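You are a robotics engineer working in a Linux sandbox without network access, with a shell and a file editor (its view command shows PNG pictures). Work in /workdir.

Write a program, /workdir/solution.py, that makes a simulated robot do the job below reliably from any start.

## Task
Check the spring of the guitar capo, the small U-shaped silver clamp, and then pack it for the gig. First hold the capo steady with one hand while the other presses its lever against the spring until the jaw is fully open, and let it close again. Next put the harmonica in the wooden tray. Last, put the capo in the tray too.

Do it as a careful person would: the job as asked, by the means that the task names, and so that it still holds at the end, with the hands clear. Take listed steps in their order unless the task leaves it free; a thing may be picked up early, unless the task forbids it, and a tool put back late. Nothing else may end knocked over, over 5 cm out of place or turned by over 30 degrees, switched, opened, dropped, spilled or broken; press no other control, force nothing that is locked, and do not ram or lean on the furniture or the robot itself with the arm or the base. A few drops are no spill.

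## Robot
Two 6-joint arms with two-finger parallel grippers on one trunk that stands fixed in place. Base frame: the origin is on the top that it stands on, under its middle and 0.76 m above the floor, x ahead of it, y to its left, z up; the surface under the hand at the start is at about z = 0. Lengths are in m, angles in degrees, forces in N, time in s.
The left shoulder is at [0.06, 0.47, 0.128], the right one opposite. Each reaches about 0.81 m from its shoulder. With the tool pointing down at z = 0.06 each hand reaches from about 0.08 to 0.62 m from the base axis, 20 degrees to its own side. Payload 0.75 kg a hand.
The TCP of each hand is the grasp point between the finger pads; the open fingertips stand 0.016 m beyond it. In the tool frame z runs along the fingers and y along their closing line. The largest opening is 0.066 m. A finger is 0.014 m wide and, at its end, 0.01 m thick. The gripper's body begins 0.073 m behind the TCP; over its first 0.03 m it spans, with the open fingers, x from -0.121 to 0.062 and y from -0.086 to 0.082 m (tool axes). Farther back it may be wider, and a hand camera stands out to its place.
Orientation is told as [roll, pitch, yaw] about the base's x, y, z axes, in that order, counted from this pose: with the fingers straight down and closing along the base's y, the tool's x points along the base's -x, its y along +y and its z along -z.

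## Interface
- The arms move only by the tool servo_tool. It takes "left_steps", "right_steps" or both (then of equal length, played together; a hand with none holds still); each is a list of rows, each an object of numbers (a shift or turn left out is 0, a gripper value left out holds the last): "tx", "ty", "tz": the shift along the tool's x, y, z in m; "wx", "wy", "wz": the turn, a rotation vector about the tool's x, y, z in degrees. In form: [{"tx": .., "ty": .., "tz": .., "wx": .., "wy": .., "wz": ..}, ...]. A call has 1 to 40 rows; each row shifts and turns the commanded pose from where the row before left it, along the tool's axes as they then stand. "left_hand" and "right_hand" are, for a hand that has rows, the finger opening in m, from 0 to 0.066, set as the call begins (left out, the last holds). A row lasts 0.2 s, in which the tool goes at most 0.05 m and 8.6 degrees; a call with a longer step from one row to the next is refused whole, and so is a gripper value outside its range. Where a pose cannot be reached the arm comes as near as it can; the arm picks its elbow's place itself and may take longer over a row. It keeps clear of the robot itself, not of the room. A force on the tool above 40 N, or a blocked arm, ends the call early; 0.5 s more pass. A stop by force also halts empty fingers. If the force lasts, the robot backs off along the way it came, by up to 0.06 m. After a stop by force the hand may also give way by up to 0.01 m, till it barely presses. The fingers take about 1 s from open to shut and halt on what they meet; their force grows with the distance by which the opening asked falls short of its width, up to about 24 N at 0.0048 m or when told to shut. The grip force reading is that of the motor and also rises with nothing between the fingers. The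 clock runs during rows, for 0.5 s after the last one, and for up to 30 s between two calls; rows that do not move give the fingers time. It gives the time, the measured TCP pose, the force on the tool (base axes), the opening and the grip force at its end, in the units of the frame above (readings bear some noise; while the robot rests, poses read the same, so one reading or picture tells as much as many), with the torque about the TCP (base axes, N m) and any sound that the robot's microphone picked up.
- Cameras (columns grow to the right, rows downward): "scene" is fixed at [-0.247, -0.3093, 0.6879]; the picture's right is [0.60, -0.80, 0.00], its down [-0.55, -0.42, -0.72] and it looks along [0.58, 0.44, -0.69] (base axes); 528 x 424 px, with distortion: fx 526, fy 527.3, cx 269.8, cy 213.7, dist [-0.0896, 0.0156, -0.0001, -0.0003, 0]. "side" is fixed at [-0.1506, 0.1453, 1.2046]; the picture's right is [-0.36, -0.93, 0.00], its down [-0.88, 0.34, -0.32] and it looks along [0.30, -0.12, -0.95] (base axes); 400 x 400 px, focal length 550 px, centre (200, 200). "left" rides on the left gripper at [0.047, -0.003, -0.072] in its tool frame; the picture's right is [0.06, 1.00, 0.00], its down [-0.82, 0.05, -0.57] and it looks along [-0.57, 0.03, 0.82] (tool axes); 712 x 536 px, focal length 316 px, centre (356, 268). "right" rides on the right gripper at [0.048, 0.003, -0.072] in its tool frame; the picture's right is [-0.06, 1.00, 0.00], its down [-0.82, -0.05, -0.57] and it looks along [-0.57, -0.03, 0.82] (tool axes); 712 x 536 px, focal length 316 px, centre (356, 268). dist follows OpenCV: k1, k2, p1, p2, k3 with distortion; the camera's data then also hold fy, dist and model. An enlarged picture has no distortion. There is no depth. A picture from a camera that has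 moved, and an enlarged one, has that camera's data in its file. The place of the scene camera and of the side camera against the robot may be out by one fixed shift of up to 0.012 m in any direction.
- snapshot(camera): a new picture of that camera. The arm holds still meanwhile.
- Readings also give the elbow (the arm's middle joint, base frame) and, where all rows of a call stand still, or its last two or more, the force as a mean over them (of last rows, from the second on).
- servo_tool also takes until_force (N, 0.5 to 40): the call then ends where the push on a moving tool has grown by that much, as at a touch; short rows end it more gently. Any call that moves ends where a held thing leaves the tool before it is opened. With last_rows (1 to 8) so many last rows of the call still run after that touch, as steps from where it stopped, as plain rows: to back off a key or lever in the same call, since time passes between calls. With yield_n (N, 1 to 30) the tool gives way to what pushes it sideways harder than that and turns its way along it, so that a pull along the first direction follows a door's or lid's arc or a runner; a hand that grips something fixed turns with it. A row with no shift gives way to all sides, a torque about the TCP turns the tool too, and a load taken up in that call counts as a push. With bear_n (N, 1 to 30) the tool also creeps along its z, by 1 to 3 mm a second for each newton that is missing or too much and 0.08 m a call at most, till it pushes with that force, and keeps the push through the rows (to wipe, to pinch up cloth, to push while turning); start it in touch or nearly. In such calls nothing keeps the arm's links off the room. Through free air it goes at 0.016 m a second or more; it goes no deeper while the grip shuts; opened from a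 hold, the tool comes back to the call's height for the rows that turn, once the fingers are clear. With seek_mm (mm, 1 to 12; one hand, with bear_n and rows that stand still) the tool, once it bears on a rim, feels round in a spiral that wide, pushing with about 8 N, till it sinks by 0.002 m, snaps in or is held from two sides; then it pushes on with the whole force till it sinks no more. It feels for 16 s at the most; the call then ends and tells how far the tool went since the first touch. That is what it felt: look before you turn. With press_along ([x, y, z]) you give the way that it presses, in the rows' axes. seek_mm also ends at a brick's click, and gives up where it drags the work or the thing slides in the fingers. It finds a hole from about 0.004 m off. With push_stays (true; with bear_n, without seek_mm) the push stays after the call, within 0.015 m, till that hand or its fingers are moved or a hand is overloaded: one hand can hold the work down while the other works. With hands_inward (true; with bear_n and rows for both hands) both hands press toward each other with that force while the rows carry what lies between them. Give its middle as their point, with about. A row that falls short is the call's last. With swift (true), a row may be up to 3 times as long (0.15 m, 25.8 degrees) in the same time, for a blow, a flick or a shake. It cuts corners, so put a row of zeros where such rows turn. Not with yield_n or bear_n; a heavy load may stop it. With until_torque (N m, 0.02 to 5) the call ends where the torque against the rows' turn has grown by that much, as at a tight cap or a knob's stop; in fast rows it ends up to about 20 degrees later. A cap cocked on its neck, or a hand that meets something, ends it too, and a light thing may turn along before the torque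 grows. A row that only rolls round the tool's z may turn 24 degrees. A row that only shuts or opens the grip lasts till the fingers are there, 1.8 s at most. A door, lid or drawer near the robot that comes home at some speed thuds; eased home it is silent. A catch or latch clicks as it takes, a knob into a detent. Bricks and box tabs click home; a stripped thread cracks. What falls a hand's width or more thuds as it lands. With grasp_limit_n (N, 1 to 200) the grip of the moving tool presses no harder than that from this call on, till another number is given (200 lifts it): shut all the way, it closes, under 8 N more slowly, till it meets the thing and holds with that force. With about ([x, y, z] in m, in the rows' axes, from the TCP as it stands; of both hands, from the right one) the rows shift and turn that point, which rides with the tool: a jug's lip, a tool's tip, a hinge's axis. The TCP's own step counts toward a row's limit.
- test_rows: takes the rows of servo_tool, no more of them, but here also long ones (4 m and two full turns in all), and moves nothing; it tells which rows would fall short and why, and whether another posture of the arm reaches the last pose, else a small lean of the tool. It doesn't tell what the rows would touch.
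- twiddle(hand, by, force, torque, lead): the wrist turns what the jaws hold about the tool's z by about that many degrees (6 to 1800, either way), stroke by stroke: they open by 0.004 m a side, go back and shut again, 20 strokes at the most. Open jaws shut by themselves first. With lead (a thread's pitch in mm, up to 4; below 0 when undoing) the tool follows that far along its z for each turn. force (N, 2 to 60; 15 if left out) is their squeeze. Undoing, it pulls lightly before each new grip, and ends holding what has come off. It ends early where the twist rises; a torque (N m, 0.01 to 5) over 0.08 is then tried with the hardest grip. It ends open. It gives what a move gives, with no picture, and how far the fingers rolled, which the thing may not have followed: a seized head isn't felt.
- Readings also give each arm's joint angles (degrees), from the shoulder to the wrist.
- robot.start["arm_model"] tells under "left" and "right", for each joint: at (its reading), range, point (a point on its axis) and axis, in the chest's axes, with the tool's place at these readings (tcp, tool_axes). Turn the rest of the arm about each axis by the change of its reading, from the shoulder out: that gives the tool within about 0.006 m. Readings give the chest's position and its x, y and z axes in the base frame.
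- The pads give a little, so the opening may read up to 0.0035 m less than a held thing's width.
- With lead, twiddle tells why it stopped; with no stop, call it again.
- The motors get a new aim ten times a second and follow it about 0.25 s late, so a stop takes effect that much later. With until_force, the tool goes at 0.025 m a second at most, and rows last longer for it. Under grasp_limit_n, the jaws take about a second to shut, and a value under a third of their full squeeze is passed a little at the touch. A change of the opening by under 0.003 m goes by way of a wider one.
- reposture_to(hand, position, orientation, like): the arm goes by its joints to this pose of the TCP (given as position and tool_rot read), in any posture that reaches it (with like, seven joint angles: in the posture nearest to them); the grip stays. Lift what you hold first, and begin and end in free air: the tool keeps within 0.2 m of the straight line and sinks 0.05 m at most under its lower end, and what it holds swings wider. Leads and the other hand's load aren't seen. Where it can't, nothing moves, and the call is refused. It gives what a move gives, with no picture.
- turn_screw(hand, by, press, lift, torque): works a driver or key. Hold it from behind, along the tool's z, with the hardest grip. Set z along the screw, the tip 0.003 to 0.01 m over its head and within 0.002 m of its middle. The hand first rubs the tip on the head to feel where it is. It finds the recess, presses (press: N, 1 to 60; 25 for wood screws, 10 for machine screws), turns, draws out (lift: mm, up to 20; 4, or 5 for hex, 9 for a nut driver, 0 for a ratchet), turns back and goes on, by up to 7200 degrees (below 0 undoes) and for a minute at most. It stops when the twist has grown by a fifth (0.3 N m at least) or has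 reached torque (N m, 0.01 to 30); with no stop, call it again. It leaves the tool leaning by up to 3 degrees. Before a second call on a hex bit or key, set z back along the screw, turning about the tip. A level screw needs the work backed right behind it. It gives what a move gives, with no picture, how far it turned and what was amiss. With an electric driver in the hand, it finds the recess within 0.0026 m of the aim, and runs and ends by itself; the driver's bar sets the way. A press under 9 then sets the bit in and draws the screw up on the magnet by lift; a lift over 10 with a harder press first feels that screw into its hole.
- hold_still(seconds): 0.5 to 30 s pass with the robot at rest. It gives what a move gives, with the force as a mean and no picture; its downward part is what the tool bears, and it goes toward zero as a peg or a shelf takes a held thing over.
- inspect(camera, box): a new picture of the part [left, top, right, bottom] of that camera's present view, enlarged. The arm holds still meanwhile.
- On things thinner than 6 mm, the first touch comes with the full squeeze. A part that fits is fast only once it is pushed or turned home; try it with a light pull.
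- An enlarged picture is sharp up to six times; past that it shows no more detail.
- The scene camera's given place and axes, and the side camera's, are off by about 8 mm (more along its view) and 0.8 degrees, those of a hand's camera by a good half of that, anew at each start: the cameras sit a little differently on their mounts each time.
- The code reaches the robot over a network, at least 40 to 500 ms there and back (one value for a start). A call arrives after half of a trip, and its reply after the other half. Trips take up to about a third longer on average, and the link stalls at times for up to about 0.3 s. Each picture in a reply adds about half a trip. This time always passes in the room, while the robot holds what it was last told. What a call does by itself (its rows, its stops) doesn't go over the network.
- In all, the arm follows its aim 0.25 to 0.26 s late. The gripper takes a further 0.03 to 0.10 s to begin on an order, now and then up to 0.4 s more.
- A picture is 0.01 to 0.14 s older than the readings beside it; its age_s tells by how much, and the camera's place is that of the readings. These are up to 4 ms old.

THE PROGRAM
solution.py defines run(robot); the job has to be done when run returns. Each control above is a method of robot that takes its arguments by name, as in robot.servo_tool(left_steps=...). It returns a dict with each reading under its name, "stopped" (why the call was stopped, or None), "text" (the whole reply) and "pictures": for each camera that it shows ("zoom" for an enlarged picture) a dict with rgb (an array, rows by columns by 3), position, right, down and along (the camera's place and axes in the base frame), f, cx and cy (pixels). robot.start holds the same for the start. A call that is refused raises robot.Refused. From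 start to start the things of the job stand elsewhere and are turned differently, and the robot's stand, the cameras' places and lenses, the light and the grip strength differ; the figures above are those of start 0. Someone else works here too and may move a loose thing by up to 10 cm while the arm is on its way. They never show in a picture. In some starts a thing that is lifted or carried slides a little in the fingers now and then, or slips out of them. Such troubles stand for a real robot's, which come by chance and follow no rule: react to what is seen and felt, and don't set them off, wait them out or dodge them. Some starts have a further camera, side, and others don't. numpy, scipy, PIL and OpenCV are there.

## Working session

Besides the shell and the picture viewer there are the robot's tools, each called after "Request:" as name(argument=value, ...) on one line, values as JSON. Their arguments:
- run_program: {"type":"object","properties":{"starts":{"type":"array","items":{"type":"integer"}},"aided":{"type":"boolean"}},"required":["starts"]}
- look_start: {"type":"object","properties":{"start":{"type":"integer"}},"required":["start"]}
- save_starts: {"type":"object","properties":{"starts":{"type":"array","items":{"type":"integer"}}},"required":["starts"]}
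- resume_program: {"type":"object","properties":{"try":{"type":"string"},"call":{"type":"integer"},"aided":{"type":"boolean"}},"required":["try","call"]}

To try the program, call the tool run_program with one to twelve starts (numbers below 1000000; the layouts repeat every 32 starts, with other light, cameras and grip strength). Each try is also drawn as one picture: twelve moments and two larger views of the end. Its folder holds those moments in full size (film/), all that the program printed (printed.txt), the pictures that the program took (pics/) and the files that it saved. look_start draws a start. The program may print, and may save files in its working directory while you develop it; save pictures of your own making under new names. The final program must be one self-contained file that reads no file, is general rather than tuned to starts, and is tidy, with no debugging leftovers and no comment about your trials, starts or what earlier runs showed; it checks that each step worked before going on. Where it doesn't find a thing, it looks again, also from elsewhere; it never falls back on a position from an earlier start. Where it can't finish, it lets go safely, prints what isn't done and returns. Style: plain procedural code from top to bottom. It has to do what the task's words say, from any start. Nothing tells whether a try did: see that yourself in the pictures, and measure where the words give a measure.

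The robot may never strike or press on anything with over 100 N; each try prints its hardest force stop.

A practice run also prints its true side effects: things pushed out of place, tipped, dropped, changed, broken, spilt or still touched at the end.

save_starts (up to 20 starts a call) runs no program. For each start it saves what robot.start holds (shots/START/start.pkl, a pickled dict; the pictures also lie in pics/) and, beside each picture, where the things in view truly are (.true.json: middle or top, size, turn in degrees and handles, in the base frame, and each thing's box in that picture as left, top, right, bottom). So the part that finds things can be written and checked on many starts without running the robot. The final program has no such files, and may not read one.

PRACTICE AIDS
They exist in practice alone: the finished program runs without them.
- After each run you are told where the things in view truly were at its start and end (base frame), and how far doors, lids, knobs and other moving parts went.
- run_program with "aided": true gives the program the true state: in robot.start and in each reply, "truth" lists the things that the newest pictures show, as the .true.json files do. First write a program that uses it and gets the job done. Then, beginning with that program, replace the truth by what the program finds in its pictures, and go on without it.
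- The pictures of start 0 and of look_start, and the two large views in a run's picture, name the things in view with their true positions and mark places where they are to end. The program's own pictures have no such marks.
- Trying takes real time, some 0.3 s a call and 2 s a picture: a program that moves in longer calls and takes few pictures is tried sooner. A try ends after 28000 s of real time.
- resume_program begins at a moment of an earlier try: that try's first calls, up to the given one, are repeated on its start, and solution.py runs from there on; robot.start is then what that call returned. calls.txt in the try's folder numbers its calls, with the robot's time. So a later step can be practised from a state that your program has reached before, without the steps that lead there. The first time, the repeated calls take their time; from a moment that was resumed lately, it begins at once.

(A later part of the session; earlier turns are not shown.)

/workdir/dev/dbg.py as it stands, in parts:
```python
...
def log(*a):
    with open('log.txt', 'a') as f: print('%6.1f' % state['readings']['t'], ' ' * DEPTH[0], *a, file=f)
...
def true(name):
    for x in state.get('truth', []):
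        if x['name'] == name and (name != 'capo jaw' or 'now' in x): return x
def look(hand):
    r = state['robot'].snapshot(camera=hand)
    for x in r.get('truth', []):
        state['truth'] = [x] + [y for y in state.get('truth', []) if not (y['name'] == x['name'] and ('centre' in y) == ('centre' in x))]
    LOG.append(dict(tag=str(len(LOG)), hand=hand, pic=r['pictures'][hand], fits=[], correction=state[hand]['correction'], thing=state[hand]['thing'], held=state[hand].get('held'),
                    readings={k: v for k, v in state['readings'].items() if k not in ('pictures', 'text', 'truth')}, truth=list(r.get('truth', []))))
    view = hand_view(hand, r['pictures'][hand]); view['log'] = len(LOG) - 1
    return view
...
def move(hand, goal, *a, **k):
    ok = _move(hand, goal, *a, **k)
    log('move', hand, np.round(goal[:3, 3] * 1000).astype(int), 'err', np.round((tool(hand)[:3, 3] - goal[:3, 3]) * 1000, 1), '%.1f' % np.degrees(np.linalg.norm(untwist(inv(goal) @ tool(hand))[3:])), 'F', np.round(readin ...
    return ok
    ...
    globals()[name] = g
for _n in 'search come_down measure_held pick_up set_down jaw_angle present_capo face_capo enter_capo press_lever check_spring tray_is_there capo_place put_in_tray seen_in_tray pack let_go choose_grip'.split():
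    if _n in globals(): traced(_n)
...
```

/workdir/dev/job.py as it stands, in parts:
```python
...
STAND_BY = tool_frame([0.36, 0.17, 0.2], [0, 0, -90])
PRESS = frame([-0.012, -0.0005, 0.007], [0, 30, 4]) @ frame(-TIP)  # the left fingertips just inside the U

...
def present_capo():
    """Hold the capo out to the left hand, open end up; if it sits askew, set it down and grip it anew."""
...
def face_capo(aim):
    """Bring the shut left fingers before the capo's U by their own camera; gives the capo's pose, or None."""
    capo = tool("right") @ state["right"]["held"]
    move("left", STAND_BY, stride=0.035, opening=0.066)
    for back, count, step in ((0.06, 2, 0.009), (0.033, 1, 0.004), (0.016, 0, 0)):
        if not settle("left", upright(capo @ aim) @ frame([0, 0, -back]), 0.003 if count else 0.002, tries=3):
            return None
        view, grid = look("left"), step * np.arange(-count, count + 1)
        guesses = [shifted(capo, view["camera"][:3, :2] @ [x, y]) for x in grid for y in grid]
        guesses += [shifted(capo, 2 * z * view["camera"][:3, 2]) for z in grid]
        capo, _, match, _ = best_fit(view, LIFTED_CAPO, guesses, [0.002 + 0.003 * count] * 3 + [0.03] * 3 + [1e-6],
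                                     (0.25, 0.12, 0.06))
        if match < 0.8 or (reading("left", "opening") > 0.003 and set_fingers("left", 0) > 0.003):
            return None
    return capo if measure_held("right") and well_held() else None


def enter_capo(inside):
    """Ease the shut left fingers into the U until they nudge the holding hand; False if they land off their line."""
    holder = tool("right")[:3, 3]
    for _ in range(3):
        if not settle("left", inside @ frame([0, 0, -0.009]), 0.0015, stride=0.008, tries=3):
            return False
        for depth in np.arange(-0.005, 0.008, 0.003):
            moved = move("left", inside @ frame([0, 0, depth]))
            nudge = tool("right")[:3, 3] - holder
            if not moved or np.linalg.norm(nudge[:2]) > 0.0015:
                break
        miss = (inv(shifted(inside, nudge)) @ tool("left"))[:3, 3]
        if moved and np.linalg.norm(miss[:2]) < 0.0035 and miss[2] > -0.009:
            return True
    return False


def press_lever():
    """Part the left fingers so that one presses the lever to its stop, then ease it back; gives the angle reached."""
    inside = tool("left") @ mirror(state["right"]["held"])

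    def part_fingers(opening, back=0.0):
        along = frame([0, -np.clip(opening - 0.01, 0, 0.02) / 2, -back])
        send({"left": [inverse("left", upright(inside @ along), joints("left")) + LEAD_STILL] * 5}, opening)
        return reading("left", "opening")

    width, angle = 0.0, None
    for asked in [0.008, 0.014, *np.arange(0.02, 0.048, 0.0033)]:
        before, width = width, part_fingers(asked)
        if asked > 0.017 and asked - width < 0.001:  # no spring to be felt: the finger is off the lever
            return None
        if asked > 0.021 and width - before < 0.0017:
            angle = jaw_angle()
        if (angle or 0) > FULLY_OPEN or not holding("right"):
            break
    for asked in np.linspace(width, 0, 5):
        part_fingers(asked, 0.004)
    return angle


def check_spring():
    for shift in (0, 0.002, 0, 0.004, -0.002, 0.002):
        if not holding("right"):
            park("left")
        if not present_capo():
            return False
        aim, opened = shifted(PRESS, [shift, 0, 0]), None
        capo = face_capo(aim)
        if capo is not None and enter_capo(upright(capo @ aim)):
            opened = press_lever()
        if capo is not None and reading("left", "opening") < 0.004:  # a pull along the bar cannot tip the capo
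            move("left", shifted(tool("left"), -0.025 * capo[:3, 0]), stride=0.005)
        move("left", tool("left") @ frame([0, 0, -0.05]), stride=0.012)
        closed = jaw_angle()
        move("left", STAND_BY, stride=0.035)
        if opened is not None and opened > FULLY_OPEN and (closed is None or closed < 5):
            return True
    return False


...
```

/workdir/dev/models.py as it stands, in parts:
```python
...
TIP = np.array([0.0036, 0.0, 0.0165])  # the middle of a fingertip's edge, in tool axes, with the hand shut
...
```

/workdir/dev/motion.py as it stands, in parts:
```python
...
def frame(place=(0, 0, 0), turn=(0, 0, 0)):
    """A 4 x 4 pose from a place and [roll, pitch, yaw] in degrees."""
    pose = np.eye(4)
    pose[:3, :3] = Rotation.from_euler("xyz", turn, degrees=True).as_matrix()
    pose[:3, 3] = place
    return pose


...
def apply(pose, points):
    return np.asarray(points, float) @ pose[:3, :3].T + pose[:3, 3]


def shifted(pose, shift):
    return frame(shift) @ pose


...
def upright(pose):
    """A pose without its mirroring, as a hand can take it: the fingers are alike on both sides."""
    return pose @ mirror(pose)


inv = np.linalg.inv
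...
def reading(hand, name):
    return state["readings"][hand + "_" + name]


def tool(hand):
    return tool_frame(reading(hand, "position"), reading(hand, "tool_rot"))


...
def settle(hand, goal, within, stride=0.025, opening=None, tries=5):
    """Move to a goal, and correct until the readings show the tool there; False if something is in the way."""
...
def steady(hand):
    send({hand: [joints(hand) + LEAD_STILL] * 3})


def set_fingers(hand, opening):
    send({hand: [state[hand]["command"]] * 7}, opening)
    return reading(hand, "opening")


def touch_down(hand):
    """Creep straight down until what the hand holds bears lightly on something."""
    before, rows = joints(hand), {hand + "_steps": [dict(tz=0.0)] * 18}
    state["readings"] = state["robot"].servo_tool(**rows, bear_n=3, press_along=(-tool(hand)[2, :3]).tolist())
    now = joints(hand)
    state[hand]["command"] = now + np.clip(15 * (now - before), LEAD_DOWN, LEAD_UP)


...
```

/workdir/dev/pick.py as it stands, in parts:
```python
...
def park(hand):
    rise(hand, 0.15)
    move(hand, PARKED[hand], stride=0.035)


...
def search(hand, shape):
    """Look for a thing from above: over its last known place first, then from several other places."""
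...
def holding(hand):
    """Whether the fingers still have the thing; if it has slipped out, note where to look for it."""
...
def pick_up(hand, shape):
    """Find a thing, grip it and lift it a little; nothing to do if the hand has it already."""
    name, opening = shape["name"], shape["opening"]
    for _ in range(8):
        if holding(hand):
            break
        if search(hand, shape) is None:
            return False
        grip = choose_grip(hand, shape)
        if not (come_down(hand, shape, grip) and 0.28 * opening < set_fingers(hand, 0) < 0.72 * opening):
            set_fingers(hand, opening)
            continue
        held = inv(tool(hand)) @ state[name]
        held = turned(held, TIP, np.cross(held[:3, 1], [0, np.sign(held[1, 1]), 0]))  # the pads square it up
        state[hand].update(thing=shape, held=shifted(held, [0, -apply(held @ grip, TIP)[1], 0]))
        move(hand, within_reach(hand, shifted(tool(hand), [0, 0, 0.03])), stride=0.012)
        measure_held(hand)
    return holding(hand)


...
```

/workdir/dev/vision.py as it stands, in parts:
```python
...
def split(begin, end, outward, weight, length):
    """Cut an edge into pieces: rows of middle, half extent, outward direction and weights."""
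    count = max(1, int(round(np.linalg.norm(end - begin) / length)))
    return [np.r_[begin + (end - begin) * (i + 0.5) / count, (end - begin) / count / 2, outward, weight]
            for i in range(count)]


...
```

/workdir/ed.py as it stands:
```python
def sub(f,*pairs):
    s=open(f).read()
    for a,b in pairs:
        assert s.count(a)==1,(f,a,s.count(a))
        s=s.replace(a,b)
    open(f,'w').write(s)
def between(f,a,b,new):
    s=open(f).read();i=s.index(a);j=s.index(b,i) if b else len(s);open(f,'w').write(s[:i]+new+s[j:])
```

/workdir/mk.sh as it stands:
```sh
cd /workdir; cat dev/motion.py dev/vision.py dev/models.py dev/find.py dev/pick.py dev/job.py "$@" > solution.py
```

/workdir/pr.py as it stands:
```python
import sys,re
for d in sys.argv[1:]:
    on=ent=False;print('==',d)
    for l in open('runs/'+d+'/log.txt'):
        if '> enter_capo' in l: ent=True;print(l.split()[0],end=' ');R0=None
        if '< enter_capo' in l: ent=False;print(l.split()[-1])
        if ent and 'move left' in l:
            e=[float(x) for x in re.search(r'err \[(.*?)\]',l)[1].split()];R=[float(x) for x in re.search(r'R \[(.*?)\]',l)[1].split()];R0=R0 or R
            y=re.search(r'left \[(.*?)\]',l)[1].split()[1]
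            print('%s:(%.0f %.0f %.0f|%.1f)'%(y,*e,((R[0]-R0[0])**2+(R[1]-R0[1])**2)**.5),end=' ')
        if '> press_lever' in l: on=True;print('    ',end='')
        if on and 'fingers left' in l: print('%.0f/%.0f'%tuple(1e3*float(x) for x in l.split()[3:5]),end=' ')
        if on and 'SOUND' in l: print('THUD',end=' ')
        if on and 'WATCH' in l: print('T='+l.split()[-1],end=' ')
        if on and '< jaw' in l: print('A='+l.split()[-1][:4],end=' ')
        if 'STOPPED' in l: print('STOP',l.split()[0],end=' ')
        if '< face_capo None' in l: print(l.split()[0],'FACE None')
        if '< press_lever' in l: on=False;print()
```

```bash
cd /workdir && grep "PLAY\|Z0\|STOP" runs/031_start8/log.txt
```

```text
  43.8  PLAY -8 [-5.2 -8.  17.7] [-4.3 -4.3 10.4] -0.0 [0.387, -0.005, 0.006] -19.0
  56.4  PLAY 8 [-6.7  8.4 16.4] [-5.7 13.2 12.1] -0.0 [0.388, -0.003, 0.006] -20.0
  68.8  PLAY -6 [-5.5 -5.5 12.6] [-4.6 -1.6 12.3] -0.0 [0.384, -0.015, 0.006] -20.0
  81.2  PLAY 6 [-7.4  6.3 12.9] [-6.5  8.9 12.3] -0.0 [0.387, -0.005, 0.006] -19.0
  93.4  PLAY -4 [-5.8 -4.8 13.7] [-4.   2.  12.4] -0.0 [0.384, -0.015, 0.006] -20.0
 105.9  PLAY 4 [-6.6  3.3 14.3] [-5.8  9.1 12.6] -0.0 [0.386, -0.012, 0.006] -20.0
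 118.0  PLAY -3 [-5.6 -3.2 16.4] [-5.1 -0.4 13.1] -0.0 [0.381, -0.023, 0.006] -20.0
 127.2  PLAY 3 [-6.1  3.1 15.8] [-5.4  8.  12.8] -0.0 [0.381, -0.023, 0.011] -20.0
 139.3  PLAY -2 [-4.7 -3.1 15.6] [-4.2  1.6 13. ] -0.0 [0.381, -0.028, 0.011] -19.0
 151.6  PLAY 2 [-8.1  1.6 13.3] [-7.7  8.2  1. ] -0.0 [0.381, -0.027, 0.006] -19.0
 163.8  PLAY -1 [-6.5 -0.9 17.9] [-6.3  1.8  1.1] -0.0 [0.38, -0.034, 0.006] -18.0
 176.1  PLAY 1 [-4.5  1.7 17.9] [-4.1  4.2  1. ] -0.0 [0.38, -0.034, 0.006] -18.0
 188.3  PLAY 0 [-5.1  0.1 19.2] [-4.2  3.4  1. ] -0.0 [0.38, -0.034, 0.006] -18.0
```

```bash
cd /workdir; cat > dev/p13.py <<'EOF'

def shut():
    for _ in range(3):
        set_fingers('left', 0)
        if reading('left', 'finger_force') > 10: return
        log('SLACK'); set_fingers('left', 0.008)
def check_spring():
    park('left'); present_capo()
    for mode, psi in (('axial', 4), ('axial', 0), ('bar', 2)):
        aim = frame([-0.0145, 0, 0.008], [0, 30, psi]) @ frame(-TIP)
        steady('right')
        capo = face_capo(aim); holder = tool('right')[:3, 3]
        now = lambda: shifted(capo, tool('right')[:3, 3] - holder)
        tip = lambda: '(%.1f %.1f %.1f)' % tuple(1e3 * apply(inv(now()) @ tool('left'), TIP))
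        at = lambda x, y, back=0: upright(now() @ frame([x / 1e3, y / 1e3, 0]) @ aim @ frame([0, 0, -back / 1e3]))
        for y in (0, -1.5, 1.5, -3, 3):
            out = []
            if mode == 'axial':
                settle('left', at(0, y, 15), 0.001, tries=4); out.append(tip())
                goal = at(0, y); move('left', goal, stride=0.008); out.append(tip())
                for _ in range(2):
                    if apply(inv(now()) @ tool('left'), TIP)[2] > 0.005: break
                    set_fingers('left', 0.006); out.append('%.1f' % (1e3 * reading('left', 'opening'))); shut(); out.append(tip())
                if apply(inv(now()) @ tool('left'), TIP)[2] > 0.003:
                    move('left', at(-20, 0), stride=0.005); out.append('out ' + tip())
            else:
                settle('left', at(-19, y - 3, 15), 0.002, tries=2)
                settle('left', at(-19, y - 3), 0.0015, tries=3); out.append(tip())
                move('left', at(-19, y + 3)); out.append(tip())
                move('left', at(0, y + 2), stride=0.005); out.append(tip()); out.append('F%s' % np.round(reading('left', 'ft_force')))
                move('left', at(-20, 0), stride=0.005); out.append('out ' + tip())
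            move('left', tool('left') @ frame([0, 0, -0.018]))
            look('right')
            log('ENTRY', mode, psi, y, *out, true('capo jaw')['now'])
            steady('right')
    return False
def let_go(): pass
def find_tray(h): pass
EOF
sh mk.sh dev/dbg.py dev/p13.py
```

```text
(no output)
```

Request:
run_program(starts=[10,14], aided=true)

```text
start 10: the program ran to its end; ended at 450 s after 205 calls; force stops 0; side effects: capo is still touched; picture: runs/032_start10/film.png
truly, at the start (base frame, m): guitar capo middle [0.393, -0.214, 0.006], turned -124.0 degrees; capo jaw middle [0.381, -0.206, 0.006], turned to -0.0 degrees (shut 0.0, open 25.0); harmonica middle [0.278, 0.258, 0.011], turned 58.0 degrees; wooden tray top [0.17, 0.03, 0.006], turned 0.0 degrees; aa battery middle [0.3, 0.0, 0.007], turned 0.0 degrees; drive tone knob middle [0.166, -0.182, 0.043], turned to 135.0 degrees (shut 0.0, open 270.0); patch lead middle [0.258, -0.225, 0.011]; drive gain knob middle [0.166, -0.148, 0.043], turned to 135.0 degrees (shut 0.0, open 270.0); patch lead plug middle [0.199, -0.181, 0.018], turned -90.0 degrees; echo time knob middle [0.166, -0.268, 0.043], turned to 135.0 degrees (shut 0.0, open 270.0); patch lead plug middle [0.199, -0.269, 0.018], turned -90.0 degrees; echo mix knob middle [0.166, -0.302, 0.043], turned to 135.0 degrees (shut 0.0, open 270.0); power strip switch middle [0.502, 0.365, 0.04], turned to 12.0 degrees (shut -12.0, open 12.0); drive pedal middle [0.13, -0.165, 0.018], turned -90.0 degrees; drive pedal footswitch middle [0.094, -0.165, 0.046], slid to -0.0 (shut 0.0, open 0.002); wooden tray middle [0.17, 0.03, 0.023], turned 0.0 degrees
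truly, at the end (base frame, m): guitar capo middle [0.4, -0.061, 0.142], turned -75.0 degrees; capo jaw middle [0.386, -0.062, 0.141], turned to -0.0 degrees (shut 0.0, open 25.0); harmonica middle [0.278, 0.258, 0.011], turned 58.0 degrees; wooden tray top [0.17, 0.03, 0.006], turned 0.0 degrees; aa battery middle [0.3, 0.0, 0.007], turned 0.0 degrees; patch lead middle [0.258, -0.225, 0.011]; patch lead plug middle [0.199, -0.181, 0.018], turned -90.0 degrees; drive gain knob middle [0.166, -0.148, 0.043], turned to 135.0 degrees (shut 0.0, open 270.0); drive tone knob middle [0.166, -0.182, 0.043], turned to 135.0 degrees (shut 0.0, open 270.0); wooden tray middle [0.17, 0.03, 0.023], turned 0.0 degrees; patch lead plug middle [0.199, -0.269, 0.018], turned -90.0 degrees; drive pedal middle [0.13, -0.165, 0.018], turned -90.0 degrees; echo time knob middle [0.166, -0.268, 0.043], turned to 135.0 degrees (shut 0.0, open 270.0); drive pedal footswitch middle [0.094, -0.165, 0.046], slid to -0.0 (shut 0.0, open 0.002); echo mix knob middle [0.166, -0.302, 0.043], turned to 135.0 degrees (shut 0.0, open 270.0); echo pedal middle [0.13, -0.285, 0.018], turned -90.0 degrees
truly, parts that move: capo jaw turns from 0 (shut) to 25 (open) degrees: -0 at the start, -0 to 1.1 on the way, -0 at the end; drive tone knob turns from 0 (shut) to 270 (open) degrees: 135 at the start, 135 to 135 on the way, 135 at the end; drive gain knob turns from 0 (shut) to 270 (open) degrees: 135 at the start, 135 to 135 on the way, 135 at the end; echo time knob turns from 0 (shut) to 270 (open) degrees: 135 at the start, 135 to 135 on the way, 135 at the end; echo mix knob turns from 0 (shut) to 270 (open) degrees: 135 at the start, 135 to 135 on the way, 135 at the end; power strip switch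 turns from -12 (shut) to 12 (open) degrees: 12 at the start, 12 to 12 on the way, 12 at the end; drive pedal footswitch slides from 0 (shut) to 2 (open) mm: -0 at the start, -0 to -0 on the way, -0 at the end
Not done: check the capo's spring; put the harmonica in the tray; put the capo in the tray

start 14: the program ran to its end; ended at 459 s after 202 calls; force stops 0; side effects: capo is still touched; picture: runs/032_start14/film.png
truly, at the start (base frame, m): guitar capo middle [0.284, -0.05, 0.006], turned -115.0 degrees; capo jaw middle [0.272, -0.043, 0.006], turned to -0.0 degrees (shut 0.0, open 25.0); harmonica middle [0.099, 0.277, 0.011], turned 134.0 degrees; wooden tray top [0.17, 0.08, 0.006], turned 0.0 degrees; drive gain knob middle [0.166, -0.098, 0.043], turned to 135.0 degrees (shut 0.0, open 270.0); aa battery middle [0.3, 0.05, 0.007], turned 0.0 degrees; drive tone knob middle [0.166, -0.132, 0.043], turned to 135.0 degrees (shut 0.0, open 270.0); patch lead plug middle [0.199, -0.131, 0.018], turned -90.0 degrees; patch lead middle [0.258, -0.175, 0.011]; wooden tray middle [0.17, 0.08, 0.023], turned 0.0 degrees; drive pedal middle [0.13, -0.115, 0.018], turned -90.0 degrees; drive pedal footswitch middle [0.094, -0.115, 0.046], slid to -0.0 (shut 0.0, open 0.002); echo time knob middle [0.166, -0.218, 0.043], turned to 135.0 degrees (shut 0.0, open 270.0); patch lead plug middle [0.199, -0.219, 0.018], turned -90.0 degrees; echo mix knob middle [0.166, -0.252, 0.043], turned to 135.0 degrees (shut 0.0, open 270.0); echo pedal middle [0.13, -0.235, 0.018], turned -90.0 degrees
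truly, at the end (base frame, m): guitar capo middle [0.398, -0.056, 0.158], turned -93.0 degrees; capo jaw middle [0.383, -0.055, 0.159], turned to -0.0 degrees (shut 0.0, open 25.0); harmonica middle [0.099, 0.277, 0.011], turned 134.0 degrees; wooden tray top [0.17, 0.08, 0.006], turned 0.0 degrees; aa battery middle [0.3, 0.05, 0.007], turned 0.0 degrees; patch lead middle [0.258, -0.175, 0.011]; patch lead plug middle [0.199, -0.131, 0.018], turned -90.0 degrees; drive gain knob middle [0.166, -0.098, 0.043], turned to 135.0 degrees (shut 0.0, open 270.0); drive tone knob middle [0.166, -0.132, 0.043], turned to 135.0 degrees (shut 0.0, open 270.0); patch lead plug middle [0.199, -0.219, 0.018], turned -90.0 degrees; echo time knob middle [0.166, -0.218, 0.043], turned to 135.0 degrees (shut 0.0, open 270.0); wooden tray middle [0.17, 0.08, 0.023], turned 0.0 degrees; drive pedal middle [0.13, -0.115, 0.018], turned -90.0 degrees; echo mix knob middle [0.166, -0.252, 0.043], turned to 135.0 degrees (shut 0.0, open 270.0); drive pedal footswitch middle [0.094, -0.115, 0.046], slid to -0.0 (shut 0.0, open 0.002); echo pedal middle [0.13, -0.235, 0.018], turned -90.0 degrees
truly, parts that move: capo jaw turns from 0 (shut) to 25 (open) degrees: -0 at the start, -0 to 1.5 on the way, -0 at the end; drive gain knob turns from 0 (shut) to 270 (open) degrees: 135 at the start, 135 to 135 on the way, 135 at the end; drive tone knob turns from 0 (shut) to 270 (open) degrees: 135 at the start, 135 to 135 on the way, 135 at the end; drive pedal footswitch slides from 0 (shut) to 2 (open) mm: -0 at the start, -0 to -0 on the way, -0 at the end; echo time knob turns from 0 (shut) to 270 (open) degrees: 135 at the start, 135 to 135 on the way, 135 at the end; echo mix knob turns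 from 0 (shut) to 270 (open) degrees: 135 at the start, 135 to 135 on the way, 135 at the end; echo pedal footswitch slides from 0 (shut) to 2 (open) mm: -0 at the start, -0 to -0 on the way, -0 at the end; power strip switch turns from -12 (shut) to 12 (open) degrees: 12 at the start, 12 to 12 on the way, 12 at the end
Not done: check the capo's spring; put the harmonica in the tray; put the capo in the tray
```

```bash
cd /workdir && for s in 10 14; do grep "ENTRY\|SLACK\|STOP" runs/032_start$s/log.txt | sed 's/  */ /g' | cut -c1-170; echo; done
```

```text
 114.5 ENTRY axial 4 0 (-22.6 -0.6 -5.1) (-19.2 -0.0 7.4) out (-32.6 -1.0 9.9) -0.0
 137.5 ENTRY axial 4 -1.5 (-21.9 -2.4 -5.7) (-22.0 -2.5 2.5) 2.8 (-21.2 -3.0 2.6) 3.6 (-21.2 -3.3 2.7) -0.0
 152.9 ENTRY axial 4 1.5 (-21.6 1.6 -5.5) (-16.4 -0.1 7.7) out (-33.1 -0.2 9.3) -0.0
 175.5 ENTRY axial 4 -3 (-20.1 -4.4 -6.6) (-19.8 -5.3 1.5) 5.0 (-19.4 -5.9 1.6) 4.8 (-19.6 -6.1 1.6) -0.0
 196.1 ENTRY axial 4 3 (-21.7 3.0 -4.7) (-19.2 2.7 -0.7) 6.1 (-19.3 3.0 0.5) 5.6 (-18.5 3.1 0.8) -0.0
 248.3 ENTRY axial 0 0 (-20.1 -0.4 -5.4) (-14.3 -0.2 6.4) out (-31.4 0.4 7.8) -0.0
 267.8 ENTRY axial 0 -1.5 (-22.6 -1.5 -5.5) (-17.5 -0.8 1.4) 2.7 (-17.1 -2.9 1.2) 3.0 (-17.1 -2.8 1.3) -0.0
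 283.3 ENTRY axial 0 1.5 (-19.7 0.7 -7.1) (-18.9 -0.4 9.2) out (-30.9 -0.2 8.8) -0.0
 303.3 ENTRY axial 0 -3 (-21.3 -3.8 -5.6) (-17.0 -1.7 1.3) 2.8 (-17.1 -2.8 1.2) 3.2 (-17.1 -3.0 1.0) -0.0
 326.1 ENTRY axial 0 3 (-19.9 1.5 -5.7) (-18.6 2.4 -1.6) 5.7 (-18.6 2.4 -1.0) 5.5 (-18.3 2.8 -0.4) -0.0
 380.4 ENTRY bar 2 0 (-34.8 -3.6 9.1) (-33.3 0.5 8.6) (-18.3 0.9 7.8) F[-8. 6. 3.] out (-31.8 0.2 8.0) -0.0
 396.3 ENTRY bar 2 -1.5 (-32.8 -4.4 8.1) (-33.6 0.7 8.4) (-16.2 0.8 8.3) F[ 1. -1. 5.] out (-30.0 0.7 6.6) -0.0
 414.1 ENTRY bar 2 1.5 (-31.6 -2.8 7.9) (-33.2 1.0 7.5) (-15.4 1.2 6.7) F[-3. 5. 4.] out (-29.2 1.0 7.6) -0.0
 430.0 ENTRY bar 2 -3 (-31.8 -6.0 7.3) (-37.3 -0.8 8.8) (-18.3 -0.3 8.0) F[ 4. -0. 5.] out (-27.5 -0.0 7.2) -0.0
 447.4 ENTRY bar 2 3 (-33.7 -0.9 9.1) (-32.9 1.1 7.9) (-17.5 1.3 7.6) F[-4. 5. 5.] out (-26.6 1.3 8.5) -0.0

 156.7 ENTRY axial 4 0 (-21.5 0.0 -5.0) (-18.9 0.2 0.7) 3.0 (-18.9 -1.1 1.2) 3.3 (-18.9 -1.3 1.1) -0.0
 179.0 ENTRY axial 4 -1.5 (-22.8 -2.5 -3.7) (-19.2 -4.1 0.6) 5.4 (-18.8 -5.7 1.4) 5.5 (-18.8 -5.8 1.6) -0.0
 189.2 ENTRY axial 4 1.5 (-21.3 0.2 -5.0) (-13.7 1.7 7.7) out (-33.5 -1.2 8.8) -0.0
 211.7 ENTRY axial 4 -3 (-20.8 -3.2 -5.3) (-15.2 -3.3 -0.7) 5.8 (-14.8 -3.7 -0.2) 5.8 (-14.7 -4.0 0.6) -0.0
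 236.6 ENTRY axial 4 3 (-20.4 2.2 -5.8) (-18.1 2.8 0.7) 5.5 (-16.3 -0.2 3.0) 3.1 (-16.0 -1.3 3.2) out (-28.2 1.0 10.3) -0.0
 289.8 ENTRY axial 0 0 (-22.2 -0.5 -5.6) (-13.1 -0.5 6.2) out (-33.0 -1.2 7.6) -0.0
 305.2 ENTRY axial 0 -1.5 (-21.3 -1.2 -5.2) (-15.3 -2.9 5.3) out (-31.0 -0.7 8.4) -0.0
 317.4 ENTRY axial 0 1.5 (-20.7 1.5 -5.2) (-13.6 0.7 6.1) out (-33.8 -0.1 7.4) -0.0
 332.5 ENTRY axial 0 -3 (-19.0 -3.6 -6.2) (-16.8 -2.3 6.6) out (-32.6 -0.8 7.7) -0.0
 348.1 ENTRY axial 0 3 (-23.2 3.1 -4.5) (-12.3 1.4 6.9) out (-34.6 -0.3 8.9) -0.0
 399.7 ENTRY bar 2 0 (-33.6 -2.2 8.1) (-31.8 4.2 7.9) (-31.5 3.8 8.0) F[ 4. 1. 10.] out (-31.1 3.8 7.5) -0.0
 413.6 ENTRY bar 2 -1.5 (-34.3 -5.2 7.2) (-33.9 1.3 7.9) (-17.9 1.5 7.9) F[ 4. -1. 5.] out (-30.1 -0.6 7.5) -0.0
 426.7 ENTRY bar 2 1.5 (-33.3 -2.5 7.8) (-33.0 4.8 8.3) (-31.7 4.5 9.3) F[3. 1. 9.] out (-31.4 4.1 9.1) -0.0
 440.3 ENTRY bar 2 -3 (-32.9 -6.4 7.8) (-34.5 1.3 8.7) (-22.3 -0.3 9.3) F[ 6. -3. 6.] out (-25.0 -0.4 7.7) -0.0
 457.0 ENTRY bar 2 3 (-33.1 -0.4 8.7) (-33.8 4.9 7.7) (-34.1 5.2 8.2) F[ 1. 4. 12.] out (-33.7 5.2 7.9) -0.0
```

```bash
cd /workdir; python - <<'EOF'
exec(open('ed.py').read())
sub('dev/motion.py',('''def touch_down(''','''def shut(hand):
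    """Shut the fingers, once more from a little apart if they stay slack; gives their opening."""
    for _ in range(3):
        width = set_fingers(hand, 0)
        if reading(hand, "finger_force") > 10:
            return width
        set_fingers(hand, width + 0.008)
    return set_fingers(hand, 0)


def touch_down('''))
sub('dev/pick.py',('0.28 * opening < set_fingers(hand, 0)','0.28 * opening < shut(hand)'))
sub('dev/job.py',('PRESS = frame([-0.012, -0.0005, 0.007], [0, 30, 4])','PRESS = frame([-0.0135, 0.0007, 0.0098], [0, 30, 0])'),
('set_fingers("left", 0) > 0.003','shut("left") > 0.003'),
('(0.06, 2, 0.009), (0.033, 1, 0.004), (0.016, 0, 0)','(0.062, 2, 0.009), (0.035, 1, 0.004), (0.018, 0, 0)'),
('''    for asked in np.linspace(width, 0, 5):
        part_fingers(asked, 0.004)
''','''    for asked in np.linspace(width, 0.008, 4):
        part_fingers(asked, 0.003)
    shut("left")
'''),
('''        if capo is not None and reading("left", "opening") < 0.004:  # a pull along the bar cannot tip the capo
            move("left", shifted(tool("left"), -0.025 * capo[:3, 0]), stride=0.005)
''','''            if reading("left", "opening") < 0.004:
                leave_capo(capo)
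'''),
('''def check_spring''','''def leave_capo(capo):
    """Slide the shut left fingers out of the U's open end, a pull that cannot tip the capo; work them if they stick."""
    goal = shifted(tool("left"), -0.025 * capo[:3, 0])
    for _ in range(4):
        move("left", goal, stride=0.005)
        if (tool("left") - goal)[:3, 3] @ capo[:3, 0] < 0.008:
            return
        move("left", tool("left"))
        set_fingers("left", 0.008)
        shut("left")


def check_spring'''))
between('dev/job.py','def enter_capo','def press_lever','''def enter_capo(inside):
    """Push the shut left fingers into the U. They only just fit, so where they butt on it, try a little to one side."""
    holder = tool("right")[:3, 3]

    def goal(side, back):
        return shifted(inside, tool("right")[:3, 3] - holder) @ frame([0, side, -back])

    for side in np.array([0, 1, -1, 0, 2, -2, 1, -1]) * 0.0015:
        for _ in range(5):
            move("left", goal(side, 0.018))
            miss = (inv(goal(side, 0.018)) @ tool("left"))[:3, 3]
            if np.all(np.abs(miss) < [0.002, 0.0007, 0.002]):
                break
        if move("left", goal(side, 0), stride=0.008) and (inv(goal(side, 0)) @ tool("left"))[2, 3] > -0.0055:
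            return settle("left", goal(side, 0), 0.0025, tries=2)
        if not holding("right"):
            break
    return False


''')
sub('dev/dbg.py',("face_capo enter_capo","face_capo enter_capo leave_capo"))
between('pr.py',"        if ent and 'move left'","        if '> press_lever'","""        if '> leave_capo' in l: ent=True;R0=None;print('    leave',end=' ')
        if '< leave_capo' in l: ent=False;print()
        if ent and 'move left' in l:
            e=[float(x) for x in re.search(r'err \\[(.*?)\\]',l)[1].split()]
            y=re.search(r'left \\[(.*?)\\]',l)[1].split()[1]
            print('%s(%.0f %.0f %.0f)'%(y,*e) if R0 is None or abs(int(y)-R0)>8 and int(y)<R0 else '.',end=' ');R0=int(y)
""")
EOF
sh mk.sh dev/dbg.py; grep -B12 "< face_capo None" runs/028_start2/log.txt | sed 's/  */ /g' | cut -c1-150;  grep -A14 "< face_capo None" runs/028_start2/log.txt | grep -v FIT | sed 's/  */ /g' | cut -c1-150; grep "measure_held True" runs/028_start2/log.txt | sed 's/  */ /g' | head -5
```

```text
 115.4 fingers left 0.0000 0.0001 21.8
 117.1 move left [389 -5 171] err [-0.5 0.6 -0.4] 0.3 F [-10 11 1] open 0.0001 R [-0.9 -0.8 4.4]
 117.1 FIT 10 capo (389.4 -47.4 138.8 | -10.0 79.8 -103.2) jaw 0.0 m 0.97 s 0.80 TRUE [0.401, -0.045, 0.148] -102.0 -0.0
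 121.5 move left [390 -23 166] err [-1.3 -0.5 -0.3] 0.3 F [-11 12 2] open 0.0001 R [-1. -0.8 4.5]
 121.5 FIT 11 capo (389.9 -48.0 139.0 | -8.7 78.9 -102.6) jaw 0.0 m 0.95 s 0.71 TRUE [0.401, -0.045, 0.148] -102.0 -0.0
 121.5 > measure_held right
 121.5 FIT 12 capo (395.0 -33.8 139.2 | -5.5 84.1 -94.6) jaw 0.0 m 0.98 s 0.52 TRUE [0.401, -0.045, 0.148] -102.0 -0.0
 121.5 FIT 12 capo (395.2 -36.3 138.0 | 0.4 71.8 -90.2) jaw -0.0 m 0.95 s 0.51 TRUE [0.401, -0.045, 0.148] -102.0 -0.0
 121.5 FIT 12 capo (395.2 -34.1 139.6 | -6.1 85.4 -95.6) jaw -0.0 m 0.97 s 0.52 TRUE [0.401, -0.045, 0.148] -102.0 -0.0
 121.5 FIT 12 capo (395.9 -39.2 138.0 | 3.6 61.8 -86.5) jaw 0.0 m 0.94 s 0.48 TRUE [0.401, -0.045, 0.148] -102.0 -0.0
 121.5 FIT 12 capo (394.9 -32.9 138.1 | -168.6 79.4 101.2) jaw -0.0 m 0.84 s 0.51 TRUE [0.401, -0.045, 0.148] -102.0 -0.0
 121.5 < measure_held True held (7.4 13.6 26.6 | 179.2 11.6 -179.2)
 121.5 < face_capo None
 121.5 < face_capo None
 126.3 move left [390 24 183] err [ 1.9 -0.9 -0.1] 0.3 F [ 13 -12 -3] open 0.0001 R [-1.1 -0.8 4.7]
 126.3 > jaw_angle
 126.3 < jaw_angle 0.3375
 133.6 move left [360 170 200] err [ 0.5 -0.4 1.8] 0.6 F [ 14 -13 4] open 0.0001 R [-1.2 -0.9 4.9]
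 133.6 > present_capo
 133.6 > pick_up right capo
 133.6 < pick_up True
 140.5 move right [ 417 -106 77] err [ 0.8 -0.2 -0.5] 0.6 F [15 16 0] open 0.0092 R 
 140.5 > set_down right (410.0 -120.0 0.0 | 0.0 0.0 0.0)
 142.5 move right [ 417 -106 36] err [-1.2 -0. 3.8] 0.4 F [3 3 5] open 0.0092 R 
 144.2 move right [ 417 -106 36] err [-0.4 0.4 -1.9] 0.4 F [-12 -14 -2] open 0.0092 R 
 148.4 TOUCH right [ 417. -106. 33.7] [ 2.6 2.8 -10.4] [-0. -0. 8.] 0.0092 None
 150.8 fingers right 0.0182 0.018 0.0
 79.2 < measure_held True held (10.2 14.3 18.0 | -180.0 -0.5 -178.9)
 93.1 < measure_held True held (8.0 13.8 24.9 | -179.9 10.4 -179.3)
 121.5 < measure_held True held (7.4 13.6 26.6 | 179.2 11.6 -179.2)
 191.8 < measure_held True held (12.5 14.6 17.7 | -179.4 -3.8 -179.9)
 203.1 < measure_held True held (9.1 14.0 18.4 | -179.3 -2.6 -179.1)
```

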